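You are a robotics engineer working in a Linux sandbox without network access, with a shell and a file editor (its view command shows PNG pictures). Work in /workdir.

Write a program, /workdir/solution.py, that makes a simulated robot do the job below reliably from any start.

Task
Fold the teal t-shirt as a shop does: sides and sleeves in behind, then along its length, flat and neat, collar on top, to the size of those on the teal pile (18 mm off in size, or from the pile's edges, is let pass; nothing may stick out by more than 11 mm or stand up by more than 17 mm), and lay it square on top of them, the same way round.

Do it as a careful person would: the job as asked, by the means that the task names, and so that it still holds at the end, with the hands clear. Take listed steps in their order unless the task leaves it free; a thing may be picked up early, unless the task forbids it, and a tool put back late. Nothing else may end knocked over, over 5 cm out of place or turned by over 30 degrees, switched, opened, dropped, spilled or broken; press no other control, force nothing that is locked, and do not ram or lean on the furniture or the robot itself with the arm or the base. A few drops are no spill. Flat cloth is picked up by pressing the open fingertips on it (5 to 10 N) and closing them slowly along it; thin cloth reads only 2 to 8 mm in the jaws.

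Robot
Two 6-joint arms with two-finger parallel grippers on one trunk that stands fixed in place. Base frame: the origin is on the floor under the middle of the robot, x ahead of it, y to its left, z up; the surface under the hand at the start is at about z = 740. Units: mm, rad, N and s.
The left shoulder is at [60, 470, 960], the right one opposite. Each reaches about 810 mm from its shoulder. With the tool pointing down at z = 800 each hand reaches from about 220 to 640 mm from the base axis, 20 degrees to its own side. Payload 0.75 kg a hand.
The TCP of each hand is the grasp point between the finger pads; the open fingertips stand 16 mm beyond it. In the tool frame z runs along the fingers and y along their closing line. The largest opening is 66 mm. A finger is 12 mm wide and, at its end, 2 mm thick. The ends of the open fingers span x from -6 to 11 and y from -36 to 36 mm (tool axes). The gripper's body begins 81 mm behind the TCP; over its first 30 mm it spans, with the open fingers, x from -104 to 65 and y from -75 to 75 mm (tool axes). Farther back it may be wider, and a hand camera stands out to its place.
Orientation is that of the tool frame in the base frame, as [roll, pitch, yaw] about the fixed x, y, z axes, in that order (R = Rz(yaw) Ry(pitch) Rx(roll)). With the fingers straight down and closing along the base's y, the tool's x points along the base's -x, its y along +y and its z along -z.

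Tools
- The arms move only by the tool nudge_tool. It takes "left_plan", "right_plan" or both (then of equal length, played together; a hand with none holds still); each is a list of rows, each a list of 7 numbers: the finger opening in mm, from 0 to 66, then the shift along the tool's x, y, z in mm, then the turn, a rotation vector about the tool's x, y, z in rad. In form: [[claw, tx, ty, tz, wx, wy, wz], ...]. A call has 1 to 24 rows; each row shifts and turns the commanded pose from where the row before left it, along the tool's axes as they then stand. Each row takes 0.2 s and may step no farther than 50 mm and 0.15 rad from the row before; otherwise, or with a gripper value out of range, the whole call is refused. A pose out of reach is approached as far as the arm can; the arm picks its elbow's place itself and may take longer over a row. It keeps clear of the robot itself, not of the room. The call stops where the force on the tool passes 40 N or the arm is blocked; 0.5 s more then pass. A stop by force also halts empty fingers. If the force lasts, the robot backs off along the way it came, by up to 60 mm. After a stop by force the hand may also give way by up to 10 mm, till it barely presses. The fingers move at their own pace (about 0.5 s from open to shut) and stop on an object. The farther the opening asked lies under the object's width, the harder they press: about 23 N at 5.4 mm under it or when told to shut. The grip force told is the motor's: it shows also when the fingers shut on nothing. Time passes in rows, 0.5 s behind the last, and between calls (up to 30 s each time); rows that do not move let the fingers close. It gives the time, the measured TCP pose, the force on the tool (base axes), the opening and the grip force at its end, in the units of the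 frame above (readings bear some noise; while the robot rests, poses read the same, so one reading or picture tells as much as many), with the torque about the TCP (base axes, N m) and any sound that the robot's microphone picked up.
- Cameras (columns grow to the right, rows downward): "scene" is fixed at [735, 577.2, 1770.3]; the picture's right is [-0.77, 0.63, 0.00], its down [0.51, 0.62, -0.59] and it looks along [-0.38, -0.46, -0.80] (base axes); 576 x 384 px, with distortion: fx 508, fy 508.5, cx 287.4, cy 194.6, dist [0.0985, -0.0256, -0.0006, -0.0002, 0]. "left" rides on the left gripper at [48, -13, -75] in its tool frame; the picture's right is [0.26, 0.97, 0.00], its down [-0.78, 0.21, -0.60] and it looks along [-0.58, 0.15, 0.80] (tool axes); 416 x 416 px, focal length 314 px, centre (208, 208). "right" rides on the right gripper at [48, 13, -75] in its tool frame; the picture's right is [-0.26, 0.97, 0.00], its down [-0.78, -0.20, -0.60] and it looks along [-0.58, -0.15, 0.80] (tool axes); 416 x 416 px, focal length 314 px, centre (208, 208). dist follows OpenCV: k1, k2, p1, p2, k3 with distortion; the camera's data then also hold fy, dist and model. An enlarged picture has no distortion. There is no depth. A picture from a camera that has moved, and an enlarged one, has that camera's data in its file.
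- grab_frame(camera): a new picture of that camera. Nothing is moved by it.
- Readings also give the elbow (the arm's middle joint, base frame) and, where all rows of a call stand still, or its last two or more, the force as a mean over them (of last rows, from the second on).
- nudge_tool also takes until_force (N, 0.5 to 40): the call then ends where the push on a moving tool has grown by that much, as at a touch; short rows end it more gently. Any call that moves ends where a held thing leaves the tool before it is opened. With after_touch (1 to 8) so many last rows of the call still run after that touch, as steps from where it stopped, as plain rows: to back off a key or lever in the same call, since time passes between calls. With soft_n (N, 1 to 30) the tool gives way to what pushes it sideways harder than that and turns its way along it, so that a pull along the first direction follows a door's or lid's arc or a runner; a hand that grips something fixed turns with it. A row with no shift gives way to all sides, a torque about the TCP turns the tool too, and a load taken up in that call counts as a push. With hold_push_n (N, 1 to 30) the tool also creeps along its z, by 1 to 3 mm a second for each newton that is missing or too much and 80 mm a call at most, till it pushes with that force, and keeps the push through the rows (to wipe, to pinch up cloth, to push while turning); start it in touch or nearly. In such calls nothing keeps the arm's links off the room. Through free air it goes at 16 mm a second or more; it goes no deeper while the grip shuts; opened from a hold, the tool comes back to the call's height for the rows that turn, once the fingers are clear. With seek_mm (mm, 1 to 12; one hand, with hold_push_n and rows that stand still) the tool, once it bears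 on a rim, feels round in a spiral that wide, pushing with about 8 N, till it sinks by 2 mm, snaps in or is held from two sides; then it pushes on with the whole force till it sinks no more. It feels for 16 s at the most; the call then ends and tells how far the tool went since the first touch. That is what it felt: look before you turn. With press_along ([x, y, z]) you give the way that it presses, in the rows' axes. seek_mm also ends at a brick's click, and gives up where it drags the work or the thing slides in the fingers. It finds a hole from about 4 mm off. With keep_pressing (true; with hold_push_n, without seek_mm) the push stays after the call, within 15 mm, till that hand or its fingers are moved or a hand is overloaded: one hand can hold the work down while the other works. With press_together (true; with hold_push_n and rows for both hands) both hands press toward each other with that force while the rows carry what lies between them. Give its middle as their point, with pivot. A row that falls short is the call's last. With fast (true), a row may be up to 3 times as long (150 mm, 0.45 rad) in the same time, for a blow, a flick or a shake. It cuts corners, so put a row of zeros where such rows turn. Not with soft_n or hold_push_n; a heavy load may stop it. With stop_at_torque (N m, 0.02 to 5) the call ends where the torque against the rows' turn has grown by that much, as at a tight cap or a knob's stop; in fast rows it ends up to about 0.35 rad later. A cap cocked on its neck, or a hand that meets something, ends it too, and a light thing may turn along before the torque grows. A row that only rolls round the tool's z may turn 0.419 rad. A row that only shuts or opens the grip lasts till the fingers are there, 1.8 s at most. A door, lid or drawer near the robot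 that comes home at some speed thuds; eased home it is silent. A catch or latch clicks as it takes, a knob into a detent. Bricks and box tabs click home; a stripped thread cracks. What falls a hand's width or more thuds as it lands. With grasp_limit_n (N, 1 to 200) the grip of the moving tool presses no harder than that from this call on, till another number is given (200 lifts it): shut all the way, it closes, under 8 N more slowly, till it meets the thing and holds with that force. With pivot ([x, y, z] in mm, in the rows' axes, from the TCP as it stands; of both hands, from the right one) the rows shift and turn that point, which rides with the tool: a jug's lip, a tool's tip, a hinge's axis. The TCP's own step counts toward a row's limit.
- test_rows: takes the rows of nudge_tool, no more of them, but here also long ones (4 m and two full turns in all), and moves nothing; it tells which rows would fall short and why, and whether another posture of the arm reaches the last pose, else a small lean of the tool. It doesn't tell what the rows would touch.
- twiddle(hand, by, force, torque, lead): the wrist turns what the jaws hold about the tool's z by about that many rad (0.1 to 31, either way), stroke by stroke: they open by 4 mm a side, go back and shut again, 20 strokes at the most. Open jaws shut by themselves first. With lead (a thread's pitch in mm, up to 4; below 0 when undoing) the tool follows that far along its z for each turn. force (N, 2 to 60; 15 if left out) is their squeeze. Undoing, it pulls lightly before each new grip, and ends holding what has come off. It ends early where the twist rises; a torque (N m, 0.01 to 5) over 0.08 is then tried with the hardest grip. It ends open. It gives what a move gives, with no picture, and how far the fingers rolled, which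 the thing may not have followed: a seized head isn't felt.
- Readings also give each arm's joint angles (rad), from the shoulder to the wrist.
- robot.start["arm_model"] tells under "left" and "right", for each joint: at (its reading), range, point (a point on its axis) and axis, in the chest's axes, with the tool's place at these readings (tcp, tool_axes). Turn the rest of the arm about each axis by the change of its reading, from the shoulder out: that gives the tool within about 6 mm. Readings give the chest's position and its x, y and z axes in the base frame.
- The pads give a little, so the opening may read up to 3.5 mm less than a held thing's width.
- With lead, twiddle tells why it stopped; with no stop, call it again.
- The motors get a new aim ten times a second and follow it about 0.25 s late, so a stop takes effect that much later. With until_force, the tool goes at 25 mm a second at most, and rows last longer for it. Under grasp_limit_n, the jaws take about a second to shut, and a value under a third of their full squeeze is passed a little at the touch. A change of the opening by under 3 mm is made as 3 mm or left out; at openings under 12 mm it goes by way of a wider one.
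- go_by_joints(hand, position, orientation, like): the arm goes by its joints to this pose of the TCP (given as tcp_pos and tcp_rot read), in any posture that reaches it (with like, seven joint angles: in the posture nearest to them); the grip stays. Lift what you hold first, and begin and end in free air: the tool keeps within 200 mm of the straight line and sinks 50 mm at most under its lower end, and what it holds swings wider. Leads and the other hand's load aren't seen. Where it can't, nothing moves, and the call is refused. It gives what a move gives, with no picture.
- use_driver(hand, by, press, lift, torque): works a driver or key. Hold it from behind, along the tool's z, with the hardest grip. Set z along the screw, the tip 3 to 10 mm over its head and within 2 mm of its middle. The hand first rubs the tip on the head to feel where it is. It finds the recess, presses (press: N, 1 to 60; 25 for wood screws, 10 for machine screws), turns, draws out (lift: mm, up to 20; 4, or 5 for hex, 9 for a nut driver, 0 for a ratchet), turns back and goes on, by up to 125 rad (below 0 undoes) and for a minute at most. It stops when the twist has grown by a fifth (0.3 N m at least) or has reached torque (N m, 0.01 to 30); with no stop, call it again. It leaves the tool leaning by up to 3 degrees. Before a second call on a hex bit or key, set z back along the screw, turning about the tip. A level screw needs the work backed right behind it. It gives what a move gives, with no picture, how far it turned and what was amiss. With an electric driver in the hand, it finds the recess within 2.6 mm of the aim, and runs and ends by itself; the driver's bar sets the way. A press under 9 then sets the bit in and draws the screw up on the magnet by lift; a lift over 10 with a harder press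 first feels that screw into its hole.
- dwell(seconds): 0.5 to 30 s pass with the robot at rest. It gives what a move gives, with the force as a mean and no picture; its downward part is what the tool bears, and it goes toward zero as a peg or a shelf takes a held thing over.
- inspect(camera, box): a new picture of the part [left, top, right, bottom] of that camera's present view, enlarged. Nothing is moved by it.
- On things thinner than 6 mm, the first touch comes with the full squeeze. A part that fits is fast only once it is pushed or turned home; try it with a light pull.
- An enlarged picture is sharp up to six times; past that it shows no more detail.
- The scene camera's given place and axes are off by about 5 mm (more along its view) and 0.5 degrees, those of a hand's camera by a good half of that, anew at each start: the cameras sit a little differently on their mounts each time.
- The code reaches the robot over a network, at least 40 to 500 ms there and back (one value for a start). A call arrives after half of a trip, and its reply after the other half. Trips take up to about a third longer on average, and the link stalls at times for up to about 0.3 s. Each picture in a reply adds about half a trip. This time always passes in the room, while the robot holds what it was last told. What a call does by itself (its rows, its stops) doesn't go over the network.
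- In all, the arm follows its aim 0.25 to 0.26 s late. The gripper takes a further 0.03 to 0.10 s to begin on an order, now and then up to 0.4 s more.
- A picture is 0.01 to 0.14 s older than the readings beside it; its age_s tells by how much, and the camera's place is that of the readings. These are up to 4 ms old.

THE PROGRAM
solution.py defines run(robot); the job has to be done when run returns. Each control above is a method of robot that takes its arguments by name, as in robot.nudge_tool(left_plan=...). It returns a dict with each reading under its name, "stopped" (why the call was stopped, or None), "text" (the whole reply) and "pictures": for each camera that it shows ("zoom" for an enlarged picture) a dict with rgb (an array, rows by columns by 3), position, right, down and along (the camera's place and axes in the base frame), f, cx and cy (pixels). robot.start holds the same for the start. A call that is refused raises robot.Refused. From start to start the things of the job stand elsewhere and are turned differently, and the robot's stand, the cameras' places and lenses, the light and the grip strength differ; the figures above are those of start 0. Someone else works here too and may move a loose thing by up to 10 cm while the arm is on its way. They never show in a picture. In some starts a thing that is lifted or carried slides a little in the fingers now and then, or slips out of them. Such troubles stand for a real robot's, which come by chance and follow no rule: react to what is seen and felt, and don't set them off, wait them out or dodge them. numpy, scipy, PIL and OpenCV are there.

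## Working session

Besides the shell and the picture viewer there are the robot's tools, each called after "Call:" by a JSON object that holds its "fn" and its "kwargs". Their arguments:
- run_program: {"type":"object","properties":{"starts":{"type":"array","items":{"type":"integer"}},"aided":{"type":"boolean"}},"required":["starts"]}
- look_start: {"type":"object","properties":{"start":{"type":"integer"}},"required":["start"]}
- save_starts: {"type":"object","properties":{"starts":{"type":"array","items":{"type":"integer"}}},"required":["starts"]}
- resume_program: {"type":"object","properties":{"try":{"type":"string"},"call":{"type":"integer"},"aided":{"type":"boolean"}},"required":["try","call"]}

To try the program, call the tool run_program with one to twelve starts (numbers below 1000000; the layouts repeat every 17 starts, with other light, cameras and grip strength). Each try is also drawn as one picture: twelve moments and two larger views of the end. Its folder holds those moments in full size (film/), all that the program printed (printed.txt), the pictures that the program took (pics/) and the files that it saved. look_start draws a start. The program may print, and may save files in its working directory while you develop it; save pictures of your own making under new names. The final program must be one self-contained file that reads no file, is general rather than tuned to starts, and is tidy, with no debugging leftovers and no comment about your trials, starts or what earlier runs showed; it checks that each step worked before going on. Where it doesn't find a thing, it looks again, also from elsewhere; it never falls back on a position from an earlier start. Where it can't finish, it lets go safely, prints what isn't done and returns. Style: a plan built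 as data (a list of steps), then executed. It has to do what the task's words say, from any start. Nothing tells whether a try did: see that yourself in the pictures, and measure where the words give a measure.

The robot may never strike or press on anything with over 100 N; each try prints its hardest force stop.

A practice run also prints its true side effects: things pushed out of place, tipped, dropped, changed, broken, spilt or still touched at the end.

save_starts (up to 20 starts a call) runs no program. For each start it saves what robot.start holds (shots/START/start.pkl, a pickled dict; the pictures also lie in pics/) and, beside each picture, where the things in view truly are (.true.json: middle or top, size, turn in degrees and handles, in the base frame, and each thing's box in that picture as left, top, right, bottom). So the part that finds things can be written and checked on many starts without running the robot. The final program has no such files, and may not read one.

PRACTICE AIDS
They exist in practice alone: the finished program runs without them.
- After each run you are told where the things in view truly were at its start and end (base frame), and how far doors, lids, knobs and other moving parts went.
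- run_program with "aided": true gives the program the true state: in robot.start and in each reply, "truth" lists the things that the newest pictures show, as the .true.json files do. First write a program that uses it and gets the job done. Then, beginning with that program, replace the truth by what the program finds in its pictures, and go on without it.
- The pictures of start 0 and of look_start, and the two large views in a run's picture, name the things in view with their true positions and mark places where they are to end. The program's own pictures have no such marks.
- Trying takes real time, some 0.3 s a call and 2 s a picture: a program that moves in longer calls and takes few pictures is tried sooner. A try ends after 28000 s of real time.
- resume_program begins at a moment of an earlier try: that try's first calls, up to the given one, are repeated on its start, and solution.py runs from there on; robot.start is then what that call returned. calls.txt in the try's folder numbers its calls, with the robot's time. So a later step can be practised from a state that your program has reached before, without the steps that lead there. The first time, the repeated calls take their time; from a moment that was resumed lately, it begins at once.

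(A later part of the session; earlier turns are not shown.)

```bash
cd /workdir; cat d2/c_view.py d2/d_shape.py d2/dev.py
```

```text
CELL = 2.
CORNER = np.array([100., -900.])
MAP_SHAPE = (420, 760)
FINGER_OUTLINES = ([(0, 95), (126, 92), (126, 156), (0, 382)], [(308, 141), (416, 204), (416, 416), (328, 416), (285, 190)])
TABLE_TINT = np.array([0.35, -0.4])


def place_of(cells):
    return CORNER + CELL * np.asarray(cells, float)


def cell_of(xy):
    return (np.asarray(xy, float) - CORNER) / CELL


MAP = place_of(np.moveaxis(np.indices(MAP_SHAPE), 0, -1)).astype(np.float32)


def disc(radius):
    size = 2 * int(round(radius / CELL)) + 1
    return cv2.getStructuringElement(cv2.MORPH_ELLIPSE, (size, size))


def grown(mask, radius):
    return cv2.dilate(mask.astype(np.uint8), disc(radius)) > 0


def shrunk(mask, radius):
    return cv2.erode(mask.astype(np.uint8), disc(radius), borderValue=0) > 0


def blurred(image, sigma, mask=None):
    if mask is None:
        return cv2.GaussianBlur(image.astype(np.float32), (0, 0), sigma)
    return blurred(image * mask, sigma) / (blurred(mask, sigma) + 1e-4)


class View:
    """A picture of a hand's camera, with its colours as red and blue against green, and its light."""

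    def __init__(self, hand, picture, q):
        self.hand, self.joints, self.read_tcp = hand, joints(hand, q), q[:3]
        self.eye = np.array(picture['position'], float)
        self.rot = np.column_stack([picture[k] for k in ('right', 'down', 'along')]).astype(float)
        self.mount = axes(q).T @ (self.eye - q[:3]), axes(q).T @ self.rot
        self.focal, self.centre = float(picture['f']), np.array([picture['cx'], picture['cy']], float) - 0.5
        self.rgb = np.asarray(picture['rgb'])  # DEV
        clear = np.ones(picture['rgb'].shape[:2], np.uint8)
        for outline in FINGER_OUTLINES:
            cv2.fillPoly(clear, [np.array(outline, np.int32)], 0)
        self.clear = clear if hand == 'left' else clear[:, ::-1].copy()
        logs = np.log(blurred(np.asarray(picture['rgb']), 0.7) + 4)
        self.colours = np.dstack([logs[..., 0] - logs[..., 1], logs[..., 2] - logs[..., 1], logs[..., 1]])
        brown = (self.clear > 0) & (np.abs(self.colours[..., :2] - TABLE_TINT).max(2) < 0.17) & (logs[..., 1] > 3.9)
        if brown.mean() > 0.08:
            self.colours[..., :2] -= (np.median(self.colours[brown, :2], axis=0) - TABLE_TINT).astype(np.float32)

    def pixels(self, xy, height=0.):
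        d = (xy - self.eye[:2]).astype(np.float32) @ self.rot[:2].astype(np.float32)
        d += ((TABLE + height - self.eye[2]) * self.rot[2]).astype(np.float32)
        return np.where(d[..., 2:] > 1, d[..., :2] / np.maximum(d[..., 2:], 1) * self.focal + self.centre, -9).astype(np.float32)

    def rays(self, xy):
        pixels = self.pixels(xy)
        return np.column_stack([(pixels - self.centre) / self.focal, np.ones(len(pixels))])

    def from_above(self, height=0.):
        """Red, blue and light as maps of the plane at that height, and where the maps are filled."""
        pixels = self.pixels(MAP, height)
        colours = cv2.remap(self.colours, pixels, None, cv2.INTER_LINEAR, borderMode=cv2.BORDER_REPLICATE)
        steep = np.linalg.norm(MAP - self.eye[:2].astype(np.float32), axis=2) < 1.5 * (self.eye[2] - TABLE - height)
        return (*cv2.split(colours), (cv2.remap(self.clear, pixels, None, cv2.INTER_NEAREST) > 0) & steep)


def is_table(red, blue):
    return (np.abs(red - TABLE_TINT[0]) < 0.13) & (np.abs(blue - TABLE_TINT[1]) < 0.2)


def is_card(red, blue, light):
    return (red < -0.05) & (blue > -0.06) & (light > 4.2)


def is_teal(red, blue):
    return (red < 0.05) & (blue < -0.1 - 0.4 * np.maximum(red + 0.15, 0)) & (blue > -0.6)


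def marks_of(view):
    """Scratches on the table and creases in flat card as a map, and the cells where they stand out."""
    red, blue, light, seen = view.from_above()
    fine = light - 3.2 - cv2.medianBlur(np.clip(light * 100 - 320, 0, 255).astype(np.uint8), 11).astype(np.float32) / 100
    marks = np.zeros(MAP_SHAPE, np.float32)
    for flat, sign in ((is_table(red, blue), 1), (is_card(red, blue, light), -1)):
        flat = shrunk(grown(flat & seen, 4), 12)
        if flat.sum() > 500:
            relief = (fine - blurred(fine, 5, flat)) * sign
            marks += np.clip(relief / (1.48 * np.median(np.abs(relief[flat]))) - 1, 0, 7) * flat
    strength = cv2.cornerMinEigenVal(marks, 5)
    cells = np.argwhere((strength == cv2.dilate(strength, disc(14))) & (strength > 0.15))
    return marks, cells[np.argsort(-strength[tuple(cells.T)])[:50]], seen


def matches(a, b, reach, half=12):
    """Pairs of places on the maps of two views that show the same marks."""
    span, found = half + int(reach / CELL), []
    wide_a, wide_b = np.pad(a[0], span), np.pad(b[0], span)
    for i, j in a[1][b[2][tuple(a[1].T)]]:
        patch = wide_a[i + span - half:i + span + half + 1, j + span - half:j + span + half + 1]
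        window = wide_b[i:i + 2 * span + 1, j:j + 2 * span + 1]
        energy = cv2.boxFilter(window ** 2, -1, patch.shape, normalize=False)[half:-half, half:-half]
        score = cv2.matchTemplate(window, patch, cv2.TM_CCORR) / np.sqrt((energy + 20) * ((patch ** 2).sum() + 20))
        u, v = np.unravel_index(score.argmax(), score.shape)
        if score[u, v] > 0.5 and 0 < min(u, v) and max(u, v) < len(score) - 1:
            peak = [(s[0] - s[2]) / (2 * (s[0] - 2 * s[1] + s[2]) - 1e-9) for s in (score[u - 1:u + 2, v], score[u, v - 1:v + 2])]
            found.append([i, j, i + u + peak[0] + half - span, j + v + peak[1] + half - span])
    found = np.array(found, np.float32).reshape(-1, 2, 2)
    if len(found) >= 5:
        fit, good = cv2.estimateAffine2D(found[:, 0].copy(), found[:, 1].copy(), ransacReprojThreshold=2.2)
        if fit is not None and good.sum() >= 5 and np.abs(fit[:, :2] - np.eye(2)).max() < 0.25:
            return place_of(found[good[:, 0] > 0])
    return found[:0]


class Calibration:
    """Each arm's joint offsets and camera mount, found from marks that several views have in common."""
    SPREAD = np.array([*np.radians([1., .6, .6, 3., 2., 2., .3, .3, .3]), 2., 2., 2.])

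    def __init__(self):
        self.values = np.zeros((2, 12))

    def offsets(self, hand):
        return (self.values[HANDS.index(hand)] * self.SPREAD)[:6]

    def cameras(self, views, values):
        own = values[[HANDS.index(v.hand) for v in views]] * self.SPREAD
        tcp, rot = tool_at(np.array([SHOULDER[v.hand] for v in views]), np.array([v.joints for v in views]) + own[:, :6])
        eye = tcp + np.einsum('nij,nj->ni', rot, np.array([v.mount[0] for v in views]) + own[:, 9:])
        return tcp, eye, rot @ turn(own[:, 6:9]) @ np.array([v.mount[1] for v in views])

    def correct(self, views):
        for view, _, eye, rot in zip(views, *self.cameras(views, self.values)):
            view.eye, view.rot = eye, rot

    def fit(self, views, reach):
        """Refines the values and returns, for each hand, how many marks agree with them."""
        marks, owners, rays = [marks_of(v) for v in views], [], []
        for a in range(len(views)):
            for b in range(a):
                found = matches(marks[a], marks[b], reach)
                owners += [(a, b)] * len(found)
                rays += list(zip(views[a].rays(found[:, 0]), views[b].rays(found[:, 1])))
        if not owners:
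            return dict.fromkeys(HANDS, 0)
        owners, rays, read = np.array(owners), np.array(rays), np.array([v.read_tcp for v in views])

        def misfit(values, loose):
            tcp, eye, rot = self.cameras(views, values.reshape(2, 12))
            ray, eye = np.einsum('nkij,nkj->nki', rot[owners], rays), eye[owners]
            hit = eye[..., :2] + ray[..., :2] * (TABLE + 0.5 - eye[..., 2:]) / ray[..., 2:]
            gap = hit[:, 0] - hit[:, 1]
            gap = gap / np.sqrt(1 + np.linalg.norm(gap, axis=1, keepdims=True) / loose) / loose ** 0.5
            return np.concatenate([gap.ravel(), values, (tcp - read).ravel() / 15])

        for loose in (6., 1.):
            result = optimize.least_squares(misfit, self.values.ravel(), args=(loose,), loss='soft_l1', max_nfev=12)
            self.values = result.x.reshape(2, 12)
        self.correct(views)
        agree = np.linalg.norm(result.fun[:2 * len(owners)].reshape(-1, 2), axis=1) < 1.3
        log('  calib', len(owners), agree.sum(), np.degrees(self.offsets('left')).round(1), np.degrees(self.offsets('right')).round(1))  # DEV
        return {h: int(np.isin(owners[agree], [k for k, v in enumerate(views) if v.hand == h]).any(1).sum()) for h in HANDS}


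class Map:
    """What several views show of the plane at one height, each place taken from the steepest view."""

    def __init__(self, views, height=0.):
        self.red, self.blue, self.light, weights = (np.zeros(MAP_SHAPE, np.float32) for _ in range(4))
        for view in views:
            red, blue, light, seen = view.from_above(height)
            off = np.linalg.norm(MAP - view.eye[:2].astype(np.float32), axis=2)
            weight = seen / (off + 0.35 * (view.eye[2] - TABLE))
            better = weight > weights
            for ours, new in ((self.red, red), (self.blue, blue), (self.light, light), (weights, weight)):
                ours[better] = new[better]
        self.seen = weights > 0
        self.teal = grown(shrunk(self.seen & is_teal(self.red, self.blue) & (self.light < 5.45), 4), 4)
        self.cloth = ndimage.binary_fill_holes(shrunk(grown(self.teal, 6), 6))

    def pieces(self, least=6000.):
        """The masks of the separate pieces of cloth, the largest first."""
        count, labels, stats, _ = cv2.connectedComponentsWithStats(self.cloth.astype(np.uint8))
        order = sorted(range(1, count), key=lambda k: -stats[k, 4])
        pieces = [labels == k for k in order if stats[k, 4] * CELL ** 2 > least]
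        return [piece for piece in pieces if np.median(self.red[piece]) < -0.12]


def outline_of(mask):
    contours = cv2.findContours(mask.astype(np.uint8), cv2.RETR_EXTERNAL, cv2.CHAIN_APPROX_NONE)[0]
    return place_of(max(contours, key=len)[:, 0, ::-1])


def middle_of(mask):
    return MAP[mask].mean(0).astype(float)


def tip_of(mask, toward):
    """Where the cloth reaches farthest that way, and the way that it points there."""
    outline = outline_of(mask)
    reach = outline @ toward
    tip = outline[reach > reach.max() - 3].mean(0)
    near = MAP[mask & (np.linalg.norm(MAP - tip.astype(np.float32), axis=2) < 45)]
    return tip, unit(tip - near.mean(0))


import pickle, time
def log(*a):
    with open('log.txt','a') as f: print(*a,file=f)
CENTRES=[(481,137),(368,-62),(354,35),(353,-45),(352,-45),(439,-117),(393,-25),(523,88),(456,96),(423,118),(534,77),(432,64),(552,118),(475,42),(473,42),(490,-160),(544,92)]
BOX=[(433,480),(333,380),(333,480),(333,380),(333,380),(383,330),(383,330),(433,530),(433,430),(433,480),(433,530),(433,480),(433,480),(383,430),(383,430),(433,280),(433,480)]
def layout(t): return int(np.argmin(np.linalg.norm(np.array(CENTRES)-t['centre'][:2],axis=1)))
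MEM={}; RESUME=[]
def restore(a):
    r=a.robot.start
    if r['time_s']<1: return False
    st=min(RESUME,key=lambda e:np.abs(np.array(e['pos'])-[r[h+'_tcp_pos'] for h in HANDS]).sum()+abs(e['t']-r['time_s']))
    log('RESTORE',st['t'],r['time_s'],st['pos'],[r[h+'_tcp_pos'] for h in HANDS])
    a.calibration.values=np.array(st['cal']); MEM.update(st['mem'])
    if st.get('cmd'): a.command={h:np.array(v) for h,v in st['cmd'].items()}; a.gap=dict(st['gap'])
    return True
def note_move(s,tracks,off):
    r=s.reading
    with open('states.pkl','ab') as f: pickle.dump(dict(t=r['time_s'],pos=[list(r[h+'_tcp_pos']) for h in HANDS],cal=s.calibration.values.tolist(),cmd={h:v.tolist() for h,v in s.command.items()},gap=dict(s.gap),mem=MEM),f)
    log(' t',r['time_s'],r['stopped'] or '','SHORT' if off>=60 else '',*[f"| {h[0]} {s.where(h)[:3].round(0)} {s.where(h)[3:].round(2)} err {(s.read(h)-s.command[h])[:3].round(0)} F {r[h+'_ft_force']} gap {r[h+'_finger_gap']}" for h in tracks])
KEPT=[]
def keep_view(v):
    KEPT.append({k:x for k,x in v.__dict__.items() if k not in ('colours','clear')})
    with open('views.pkl','ab') as f: pickle.dump(KEPT[-1],f)
    log('  view',len(KEPT)-1,v.hand)
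def shirt_of(r):
    for t in r.get('truth') or []:
        if t['name']=='teal t-shirt': return t
def tell(robot,cams=('scene','left','right')):
    for c in cams:
        t=shirt_of(robot.grab_frame(camera=c))
        if t:
            log('  TRUTH',{k:t[k] for k in t if k not in ('name','box','handles')}); return t
def draw(views,name=None,height=0.,pts=(),polys=(),box=None,zoom=1):
    out=np.zeros(MAP_SHAPE+(3,),'u1'); W=np.zeros(MAP_SHAPE)
    for v in views:
        seen=v.from_above(height)[3]; w=seen/(np.linalg.norm(MAP-v.eye[:2],axis=2)+0.35*(v.eye[2]-TABLE))
        im=cv2.remap(np.ascontiguousarray(v.rgb),v.pixels(MAP,height),None,cv2.INTER_LINEAR); b=w>W; out[b]=im[b]; W[b]=w[b]
    out=cv2.resize(out,None,fx=zoom,fy=zoom,interpolation=cv2.INTER_CUBIC)
    c=lambda p:tuple(int(round((t+.5)*zoom-.5)) for t in cell_of(p[:2])[::-1])
    for x in range(200,900,100):
        for y in range(-800,600,100): cv2.circle(out,c((x,y)),1 if y and x!=400 else 2,(255,255,0),-1)
    for k,p in enumerate(pts): cv2.circle(out,c(p),3,[(255,0,0),(255,0,255),(0,0,255),(255,255,255)][k%4],1)
    for k,P in enumerate(polys): cv2.polylines(out,[np.array([c(p) for p in P],'i4')],True,[(255,0,0),(255,0,255),(0,0,255)][k%3],1)
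    if box is not None:
        (i0,j0),(i1,j1)=(np.clip(cell_of(b),0,None).astype(int)*zoom for b in (box[:2],box[2:])); out=out[i0:i1,j0:j1]
    out=np.ascontiguousarray(out[::-1,::-1])
    if name: cv2.imwrite(name,out[...,::-1])
    return out
```

```bash
cd /workdir; cat d2/f_help.py d2/e9.py
```

```text
OVER=[((340,215,1260),(340,100),1.57),((450,215,1230),(610,100),1.57)]
SURVEY=[((300,250,1250),(450,200),-2.4),((330,300,1150),(480,250),0),((450,250,1050),(500,300),0),((330,520,1200),(480,560),0),
        ((400,500,1250),(450,520),1.7),((330,330,1250),(480,200),1.57)]+OVER
SIDE={'left':1,'right':-1}; OTHER={'left':'right','right':'left'}
def look(hand,eye,target,down=1.57):
    return looking(hand,np.array(eye,float),at(target,0),way(down*SIDE[hand]))
def sweep(a,poses):
    views=[]
    for eye,target,down in poses:
        a.move(gaps=dict(left=OPEN,right=OPEN),**{h:look(h,np.array(eye)*[1,s,1],np.array(target)*[1,s],down) for h,s in SIDE.items()})
        views+=[a.view(h) for h in HANDS]
    return views
def survey(a):
    views=sweep(a,SURVEY)
    for reach in (70,16): log(a.calibration.fit(views,reach))
    return views
def hp(hand,p,yaw=None,tilt=0.4):
    az=azimuth(hand,p); return pose(p,way(az)*tilt,az if yaw is None else yaw)
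def path(*ps): return {h:[p[h] for p in ps] for h in ps[0]}
def grip(hand,xy,ridge,yaw_near=None,height=0.):
    for off in (0,.25,-.25,.5,-.5,.8,-.8,1.2,-1.2):
        q=pinch_pose(hand,xy,way(angle_of(ridge)+off),height,yaw_near=yaw_near)
        if q is not None: break
    log('TAKE',hand,xy.round(),ridge.round(2),off)
    if q is None: raise Trouble('out of reach')
    return q
def leaning(hand,xy,yaw,lean,height=0.):
    q=pose(at(xy,height),way(yaw)*lean,yaw); q[:3]-=FINGERTIP*axes(q)[:,2]; log('TAKE',hand,xy.round(),yaw,lean); return q
def grab(a,hand,xy,ridge,width=44.,yaw_near=None):
    a.pinch(width,**{hand:grip(hand,xy,ridge,yaw_near)})
    if not a.holds(hand): log('EMPTY')
    return xy
def take(a,hand,tip,out,depth,width=44.): return grab(a,hand,tip-out*depth,out,width)
def shirt_in(views,near):
    m=Map(views); return min(m.pieces(),key=lambda p:np.linalg.norm(MAP[p]-near,axis=1).min())
def corners(robot):
    t=tell(robot,('scene','left','right')); return [np.array(c[:2]) for c in t['own_corners']+[t['neck']]]
BX=np.array([170,-340,770,340])
def overview(a,name,robot,order=1):
    views=sweep(a,OVER[::order]); c=corners(robot); draw(views,name,zoom=2,box=BX,pts=c); return views,c
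def release(a,hands=HANDS,gap=44.,shift=None):
    sh={h:pose([*(shift or {}).get(h,(0,0)),0]) for h in hands}
    a.play({h:[(a.command_for(h,a.aim(h)+sh[h]*k/3),gap*k/3) for k in (1,2,3,3)] for h in hands})
    a.move(**{h:[a.aim(h,40),a.aim(h,125)] for h in hands})
def rect(mask):
    c,size,ang=cv2.minAreaRect(outline_of(mask).astype('f4')); u=way(np.radians(ang))
    if size[0]<size[1]: u=across(u)
    return np.array(c),u,max(size),min(size)
def pile_of(views):
    m=Map(views,36.); p=min(m.pieces(),key=lambda p:middle_of(p)[1]); c,u,l,w=rect(p); pr=p&~m.teal
    if pr.any() and (middle_of(pr)-c)@u>0: u=-u
    log('PILE',c.round(),u.round(2),l,w); return c,u
def side_line(mask,O,u,s,lo,hi):
    P=outline_of(mask)-O; pu,pv=P@u,P@across(u)*s
    U=np.arange(lo,hi,8.); E=np.array([pv[np.abs(pu-x)<4].max() if (np.abs(pu-x)<4).any() else np.nan for x in U]); k=~np.isnan(E)
    return U[k],E[k]*s
def frame_of(mask):
    c=middle_of(mask); u=np.array([1.,0.])
    for _ in range(3):
        O=c+u*np.percentile((MAP[mask]-c)@u,1)
        F=[np.polyfit(*side_line(mask,O,u,s,60,260),1) for s in (1,-1)]; f=(F[0]+F[1])/2
        c=O+u*160+across(u)*np.polyval(f,160); u=way(angle_of(u)+np.arctan(f[0]))
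    return c-u*160,u,np.polyval(F[0]-F[1],160)
def spread(a,robot,V):
    views=survey(a); draw(views,'m0.png'); MEM['pile']=pile_of(views[1::2])
    if V['push']:
        pc,pu=MEM['pile']; d=-across(pu); at_=lambda t,h:fingers_at('right',pc+d*t,h,angle_of(pu))
        a.move(gaps=dict(right=0.),right=[at_(-150,150),at_(-150,9)]); q=at_(-85,9); c=a.command['right']; g=a.command_for('right',q)
        try: a.play({'right':[(c+(g-c)*k/8,0.) for k in range(1,9)]},until_force=15)
        except Trouble as e: print(e)
        a.move(gaps=dict(right=0.),right=[at_(-150,12),at_(-150,200)]); MEM['pile']=pile_of(sweep(a,SURVEY[3:5])[1::2])
    heap=max(Map(views[-6:]).pieces(),key=lambda p:middle_of(p)[1]); tip,out=tip_of(heap,way(1.57))
    a.move(left=look('left',[tip[0]-60,tip[1]+50,1020],tip),right=look('right',[380,-330,1100],[420,-100]))
    v=a.view('left'); tip,out=tip_of(shirt_in([v],tip),way(1.57))
    take(a,'left',tip,out,20)
    a.move(left=[a.aim('left',150)+pose([-20,-40,0]),hp('left',[350,-50,1200]),hp('left',[320,-110,1355])])
    a.move(left=[hp('left',[320,-110,1300]),hp('left',[340,60,1235]),hp('left',[380,220,1110]),hp('left',[400,390,960])],step=45,
           right=[a.aim('right')]*2+[look('right',[380,-250,1080],[400,-60]),look('right',[360,-130,1080],[380,-30])])
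    v=a.view('right'); c=corners(robot); tip,out=tip_of(shirt_in([v],np.array([390,100])),way(-1.57)); draw([v],'m1.png',pts=c+[tip],box=BX)
    take(a,'right',tip,out,24)
    w=245; cy=115
    two=lambda x,z:dict(left=hp('left',[x,cy+w,z]),right=hp('right',[x,cy-w,z]))
    a.move(**path(dict(left=hp('left',[380,350,1080]),right=a.aim('right',150)),two(330,1190),two(280,1160),two(290,1110),two(420,1040),two(590,870)))
    a.move(gaps={'left':OPEN},left=[a.aim('left'),a.aim('left'),a.aim('left',100)+pose([-30,0,0]),look('left',[340,150,1130],[360,40])])
    v=a.view('left'); c=corners(robot); tip,out=tip_of(shirt_in([v],np.array([450,50])),way(np.pi)); draw([v],'m2.png',pts=c+[tip],box=BX)
    take(a,'left',tip,out,20)
    ys=130; w=320
    side=lambda x,z,dz=90,dx=0:dict(left=hp('left',[x,ys,z]),right=hp('right',[x-dx,ys-w,z-dz]))
    a.move(**path(dict(left=a.aim('left',200)+pose([0,60,0]),right=a.aim('right',80)+pose([-60,-40,0])),side(360,1300),side(260,1300),side(265,1260),side(410,1150),side(590,930,85,20),side(670,850,65,50)))
    a.move(gaps={'right':OPEN},right=[a.aim('right'),a.aim('right'),a.aim('right',100)+pose([-30,0,0]),look('right',[330,-90,1130],[330,20])])
    v=a.view('right'); c=corners(robot); tip,out=tip_of(shirt_in([v],np.array([450,20])),way(np.pi-0.2)); draw([v],'m3.png',pts=c+[tip],box=BX)
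    take(a,'right',tip,out,20)
    w=V['sleeves']/2; y0=V['y0']
    def both(x,h,w,tilt=0.3,yaw=1.57): return {k:fingers_at(k,np.array([x,y0+s*w]),h,-s*yaw,np.array([0,-s*tilt])) for k,s in SIDE.items()}
    a.move(**path(dict(left=hp('left',[590,190,1000],-1.0),right=a.aim('right',230)+pose([0,-60,0])),both(380,470,w-20),both(250,460,w)))
    a.move(**path(both(250,400,w),both(400,290,w),both(560,120,w),both(625,25,w)))
    release(a); views,c=overview(a,'m4.png',robot,-1)
    m=shirt_in(views,np.array([450,0])); tips={k:tip_of(m,unit([-1,s]))[0] for k,s in SIDE.items()}
    log('HEM',tips,np.linalg.norm(tips['left']-tips['right']))
    line=unit(tips['left']-tips['right']); inward=-across(line)
    qs={k:grip(k,tips[k]+inward*V['hd']-s*line*14,line,-s*1.57) for k,s in SIDE.items()}
    if V['both']: a.pinch(V['hw'],**qs)
    else: [a.pinch(V['hw'],**{k:q}) for k,q in qs.items()]
    w=V['hem']/2
    a.move(**path(both(340,170,w-4),both(480,380,w),both(620,490,w),both(725,480,w)),rest=1)
    a.move(**path(both(700,440,w),both(560,325,w),both(400,165,w),both(275,35,w)))
    a.move(step=25,**both(250,6,w))
    release(a,gap=V['hw']+6,shift={k:(-V['hw']/2,0) for k in HANDS})
    return overview(a,'m5.png',robot)[0]
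def flip(a,jobs,out,gap=30.):
    """jobs: hand -> (end xy, height, end lean, end yaw)"""
    start={h:a.where(h) for h in jobs}; paths={h:[] for h in jobs}
    for h,(end,height,lean,yaw) in jobs.items():
        q=start[h]; p=(q[:3]+FINGERTIP*axes(q)[:,2])[:2]; yaw=q[5] if yaw is None else yaw
        for t in np.linspace(0,1,8)[1:]:
            k=(1-np.cos(np.pi*t))/2
            paths[h].append(fingers_at(h,p+(end-p)*k,height*np.sin(np.pi*t)+6+10*t,q[5]+(yaw-q[5])*k,q[3:5]*(1-k)+lean*k))
    a.move(step=35,**paths); a.settle(**{h:p[-1] for h,p in paths.items()})
    release(a,tuple(jobs),gap=gap,shift={h:-out*gap/2 for h in jobs})
def fold(a,robot,V,views):
    m=shirt_in(views,np.array([450,0])); O,u,W0=frame_of(m); W=V['W']; log('FRAME',O,u,W0)
    for n,(k,s) in enumerate(SIDE.items()):
        o=OTHER[k]
        if n:
            m=shirt_in(views,np.array([450,0])); f=np.polyfit(*side_line(m,O,u,s,60,260),1); c=O+u*160+across(u)*(np.polyval(f,160)-s*W0/2); u=way(angle_of(u)+np.arctan(f[0])); O=c-u*160
        v=s*across(u); xy=lambda x,y:O+x*u+y*v; ang=angle_of(u)
        U,E=side_line(m,O,u,s,310,420); E=E*s; us=U[E>E.max()-10].mean(); es=E.max()-3
        H=tip_of(m,unit(v-u))[0]; uh,eh=(H-O)@u,(H-O)@v
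        (ch,wh),(cs,ws)=V['hemgrip'][n],V['sleevegrip'][n]; log('SIDE',us,es,uh,eh,ch,wh,cs,ws)
        def sleeve():
            grab(a,k,xy(us,es-cs),u,ws,ang); vm=es-cs-ws/2
            return xy(us,W+7-vm),0.8*(vm-W/2),v*V['lean'],None
        vm=W0/2-ch-wh/2
        if V['two']:
            out=unit(v-u); grab(a,o,H-out*(ch+8),across(out),wh,ang+s*0.78)
            j=sleeve(); flip(a,{o:(xy(uh+16,W+7-vm-4),34.,v*0.6,ang-s*0.3),k:j},v)
        else:
            a.move(**{o:look(o,[350,-s*330,1150],[400,0])})
            flip(a,{k:sleeve()},v)
            a.move(gaps={k:OPEN},**{k:look(k,[340,s*200,1200],[330,s*100])}); w=a.view(k); draw([w],f'f{n}a.png',zoom=2,box=BX)
            H=tip_of(shirt_in([w],H),unit(v-u))[0]; uh,eh=(H-O)@u,(H-O)@v
            grab(a,k,xy(uh+18,eh-ch),u,wh,ang); flip(a,{k:(xy(uh+18,W+7-vm),34.,v*V['lean'],None)},v)
        views,c=overview(a,f'f{n}.png',robot)
    return views
def finish(a,robot,V,views):
    m=shirt_in(views,np.array([450,0])); O,u,W=frame_of(m); v=across(u); pu=(MAP[m]-O)@u; Ln=np.percentile(pu,99.7)+3; log('STRIP',O,u,W,Ln)
    chest=V['chest']; jobs={}; qs={}
    for k,s in SIDE.items():
        e=np.clip(np.median(side_line(m,O,u,s,10,50)[1]*s)-16,78,110); qs[k]=leaning(k,O+u*20+v*s*e,angle_of(u)-s*np.pi/2,0.45)
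        end=2*(Ln-chest)-16-36; jobs[k]=(O+u*end+v*s*e,0.42*(end-36),-v*s*0.45,None)
    if V['both']: a.pinch(32.,**qs)
    else: [a.pinch(32.,**{k:q}) for k,q in qs.items()]
    flip(a,jobs,-u)
    views,c=overview(a,'g0.png',robot)
    m=shirt_in(views,np.array([550,0])); P=MAP[m]-O; lo,hi=np.percentile(P@u,[0.5,99.5]); near=P[P@u<lo+60]@v; r,l=np.percentile(near,[1,99]); mid=(r+l)/2; log('PACKET',lo,hi,r,l)
    xy=lambda x,y:O+x*u+y*v; ang=angle_of(u); pc,pu=MEM['pile']; pv=across(pu); pa=angle_of(pu); C=V['carry']
    a.move(left=looking('left',np.array([330,360,1020.]),[520,0,880],way(2.05)))
    R=lambda p,h,yaw:fingers_at('right',p,h,yaw)
    def snap(name): cv2.imwrite(name,a.view('left').rgb[...,::-1])
    if C in (0,1,2,4):
        p={0:xy(lo+10,mid),1:xy(lo+24,mid),2:xy(lo+16,mid),4:xy(lo+14,r+14)}[C]
        grab(a,'right',p,{0:v,1:v,2:u,4:unit(v-u)}[C],{0:52.,1:44.,2:66.,4:52.}[C],1.57 if C!=2 else 0.); y0=a.aim('right')[5]
        d=unit(u+0.88*v) if C==4 else u; top=370 if C==4 else 290; half=155 if C==4 else 122
        a.move(step=35,right=[R(p+d*40,100,y0),R(p+d*130,top,y0)]); snap('h0.png')
        e=unit(pu-0.88*pv) if C==4 else pu; y1=y0+wrap(angle_of(e)-angle_of(d))-np.pi
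        if y1<-2.6: y1+=2*np.pi
        a.move(step=40,right=[R(pc+e*(half+40),top+35,y1)])
        a.move(step=30,right=[R(pc+e*(half+15),2*half+25,y1),R(pc,half+45,y1),R(pc-e*(half-25),62,y1)]); d=-e
    else:
        p=xy(lo+10,mid) if C==3 else xy((lo+hi)/2-10,r+10); half=122 if C==3 else 107
        grab(a,'right',p,v if C==3 else u,52.,1.57 if C==3 else 0.); y0=a.aim('right')[5]; y1=y0+pa-ang+(np.pi/2 if C==3 else 0); d=-pv
        if C==3: y1-=0; a.move(step=30,right=[R(p-u*60-v*30,35,y0+0.5),R(p-u*90-v*120,45,y0+1.2)])
        H=V['H']; entry=pc-d*(107+30)
        a.move(step=30,right=[R((entry+(p if C==5 else p-u*90-v*120))/2,55,(y0+y1)/2 if C==5 else y1),R(entry,H,y1)]); snap('h0.png')
        a.move(step=30,right=[R(pc-d*30,H,y1),R(pc+d*(half-20),62,y1)])
    release(a,('right',),shift=dict(right=d*15))
    a.move(gaps=dict(right=OPEN),right=look('right',[pc[0],pc[1]-60,1290],pc+[0,20])); w=a.view('right'); corners(robot); draw([w],'g1.png',50.,zoom=2,box=np.array([*(pc-230),*(pc+230)]))
def run(robot):
    a=Arms(robot); t=shirt_of(robot.start); L=layout(t); MEM['L']=L
    order=[0,1,3,4,5,6,7,9,11,13,15,16]; n=order.index(L); G=[(7,28.),(13,26.),(19,30.)]
    V=dict(y0={7:15,11:25,5:-25,6:-25,15:-40}.get(L,0),sleeves=450,hem=(298,308)[n%2],hw=(30.,36.)[n//6],hd=(16,22)[n//2%2],W=(205,195)[n//3%2],two=n%2==0,both=n%3!=0,
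           hemgrip=(G[n//2%3],G[(n//2+1)%3]),sleevegrip=((14,36.),(22,36.))[::1 if n<6 else -1],lean=(0.5,0.)[n//4%2],carry=(0,1,2,5,4,3,1,0,5,2,3,4)[n],H=(90,130)[n//6],push=n in (1,9))
    V['chest']=(236,218,228,240,236,236)[V['carry']]
    log('layout',L,V)
    try: finish(a,robot,V,fold(a,robot,V,spread(a,robot,V)))
    except Trouble as e: print('trouble',e)
```

```bash
cd /workdir; cat g.py; cat mock.py | head -80; cat /tmp/m/t.py; python3 g.py 012 0,1,2,4,5,6,7,9,11,13,15,16 m2 300 4
```

```text
import sys,cv2,numpy as np,os
run=sys.argv[1]; starts=sys.argv[2].split(','); names=sys.argv[3].split(','); H=int(sys.argv[4]) if len(sys.argv)>4 else 300
rows=[]
for s in starts:
    row=[]
    for n in names:
        im=cv2.imread(f'/workdir/runs/{run}_start{s}/{n}.png')
        if im is None: continue
        if im.shape[:2]==(420,760): im=im[70:390,90:500]
        im=cv2.resize(im,(im.shape[1]*H//im.shape[0],H),interpolation=cv2.INTER_AREA); cv2.putText(im,f'{s} {n}',(3,12),0,0.45,(0,255,255)); row.append(im)
    if row: rows.append(np.hstack(row))
cols=int(sys.argv[5]) if len(sys.argv)>5 else 1
W=max(r.shape[1] for r in rows); rows=[np.pad(r,((0,0),(0,W-r.shape[1]),(0,0))) for r in rows]
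while len(rows)%cols: rows.append(rows[0]*0)
cv2.imwrite('/tmp/a.png',np.vstack([np.hstack(rows[k:k+cols]) for k in range(0,len(rows),cols)]))
"""kinematic dry run: checks row limits and reach"""
import sys, pickle, numpy as np, importlib, os
from scipy.spatial.transform import Rotation as Rot
np.set_printoptions(suppress=True,precision=2,linewidth=200)
class Mock:
    class Refused(Exception): pass
    def __init__(s,start,sol,truths):
        s.start=pickle.load(open(f'/workdir/shots/{start}/start.pkl','rb')); s.sol=sol; s.truths=truths; s.t=0
        import json,glob
        tr=[]
        for f in glob.glob(f'/workdir/shots/{start}/pics/*.true.json'):
            j=json.load(open(f)); tr+= j if isinstance(j,list) else j.get('things',[])
        s.start['truth']=tr
        s.p={h:(np.array(s.start[h+'_tcp_pos'],float),Rot.from_euler('xyz',s.start[h+'_tcp_rot']).as_matrix()) for h in ('left','right')}; s.g={'left':66,'right':66}; s.j={}
    def reading(s):
        r={'time_s':round(s.t,1),'stopped':None,'text':'','pictures':{}}
        for h,(p,R) in s.p.items():
            r[h+'_tcp_pos']=list(p); r[h+'_tcp_rot']=list(Rot.from_matrix(R).as_euler('xyz')); r[h+'_ft_force']=[0,0,0]; r[h+'_finger_gap']=max(2.7,s.g[h])
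        return r
    def nudge_tool(s,left_plan=None,right_plan=None,**kw):
        for h,pl in (('left',left_plan),('right',right_plan)):
            if pl is None: continue
            assert 1<=len(pl)<=24; n=len(pl)
            for r in pl:
                assert np.linalg.norm(r[1:4])<=50 and np.linalg.norm(r[4:])<=0.15 and 0<=r[0]<=66,r
                p,R=s.p[h]; s.p[h]=(p+R@r[1:4],R@Rot.from_rotvec(r[4:]).as_matrix()); s.g[h]=r[0]
                q=s.sol.pose_of(h,*s.p[h]); j=s.sol.joints(h,q)
                if j is None or j[2]<0.3 or j[1]>1.2217 or abs(j[5])>3.05 or j[4]>2.19 or abs(j[3])>3.05: print('  UNREACH t',round(s.t,1),h,q.round(2),None if j is None else j.round(2))
                elif h in s.j and np.abs(j-s.j[h]).max()>0.5: print('  JUMP t',round(s.t,1),h,q.round(2),s.j[h].round(2),j.round(2))
                if j is not None: s.j[h]=j
        s.t+=0.2*n+0.7; r=s.reading()
        if 'hold_push_n' in kw:
            h='left' if left_plan else 'right'; s.p[h]=(s.p[h][0]-[0,0,10],s.p[h][1])
        return r
    def grab_frame(s,camera):
        if camera=='scene': return {'truth':[dict(name='teal t-shirt',centre=[0,0,0])],'pictures':{}}
        p,R=s.p[camera]; c,A=s.sol.CAMERA[camera]; u,_,v=np.linalg.svd(A); C=R@u@v
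        return {'pictures':{camera:dict(rgb=np.zeros((416,416,3),'u1')+100,position=p+R@c,right=C[:,0],down=C[:,1],along=C[:,2],f=314.5,cx=208,cy=208)}}
import sys; sys.path.insert(0,'/workdir')
import solution as S, mock, os, numpy as np
X,Y=S.MAP[...,0],S.MAP[...,1]
flat=((abs(X-465)<235)&(abs(Y)<169))|((abs(X-590)<55)&(abs(Y)<212)); strip=(abs(X-465)<235)&(abs(Y)<105); pack=(abs(X-580)<120)&(abs(Y)<105)
tip0=S.tip_of
for st in map(int,sys.argv[1].split(',')):
    if os.path.exists('log.txt'): os.remove('log.txt')
    tips=[((534,273),(0.2,1)),((534,273),(0.2,1)),((370,-30),(-.3,-1)),((370,10),(-1,-.2)),((280,20),(-1,0)),((300,169),(0,0)),((300,-169),(0,0))]
    S.tip_of=lambda m,t:(lambda x:(np.array(x[0],float),S.unit(x[1])))(tips.pop(0)) if tips else tip0(m,t)
    cur=[flat]
    def draw(v,name=None,*a,**k): cur[0]={'f1.png':strip,'g0.png':pack}.get(name,cur[0])
    S.draw=draw; S.Map.pieces=lambda s:cur; S.pile_of=lambda v:(np.array([460.,-520]),S.way(0.5 if st%2 else -0.35))
    S.corners=lambda r:[np.array(p,float) for p in ((235,-150),(235,150),(565,250),(565,-250),(670,0))]
    m=mock.Mock(st,S,None); print(st); S.run(m); print(m.t)
```

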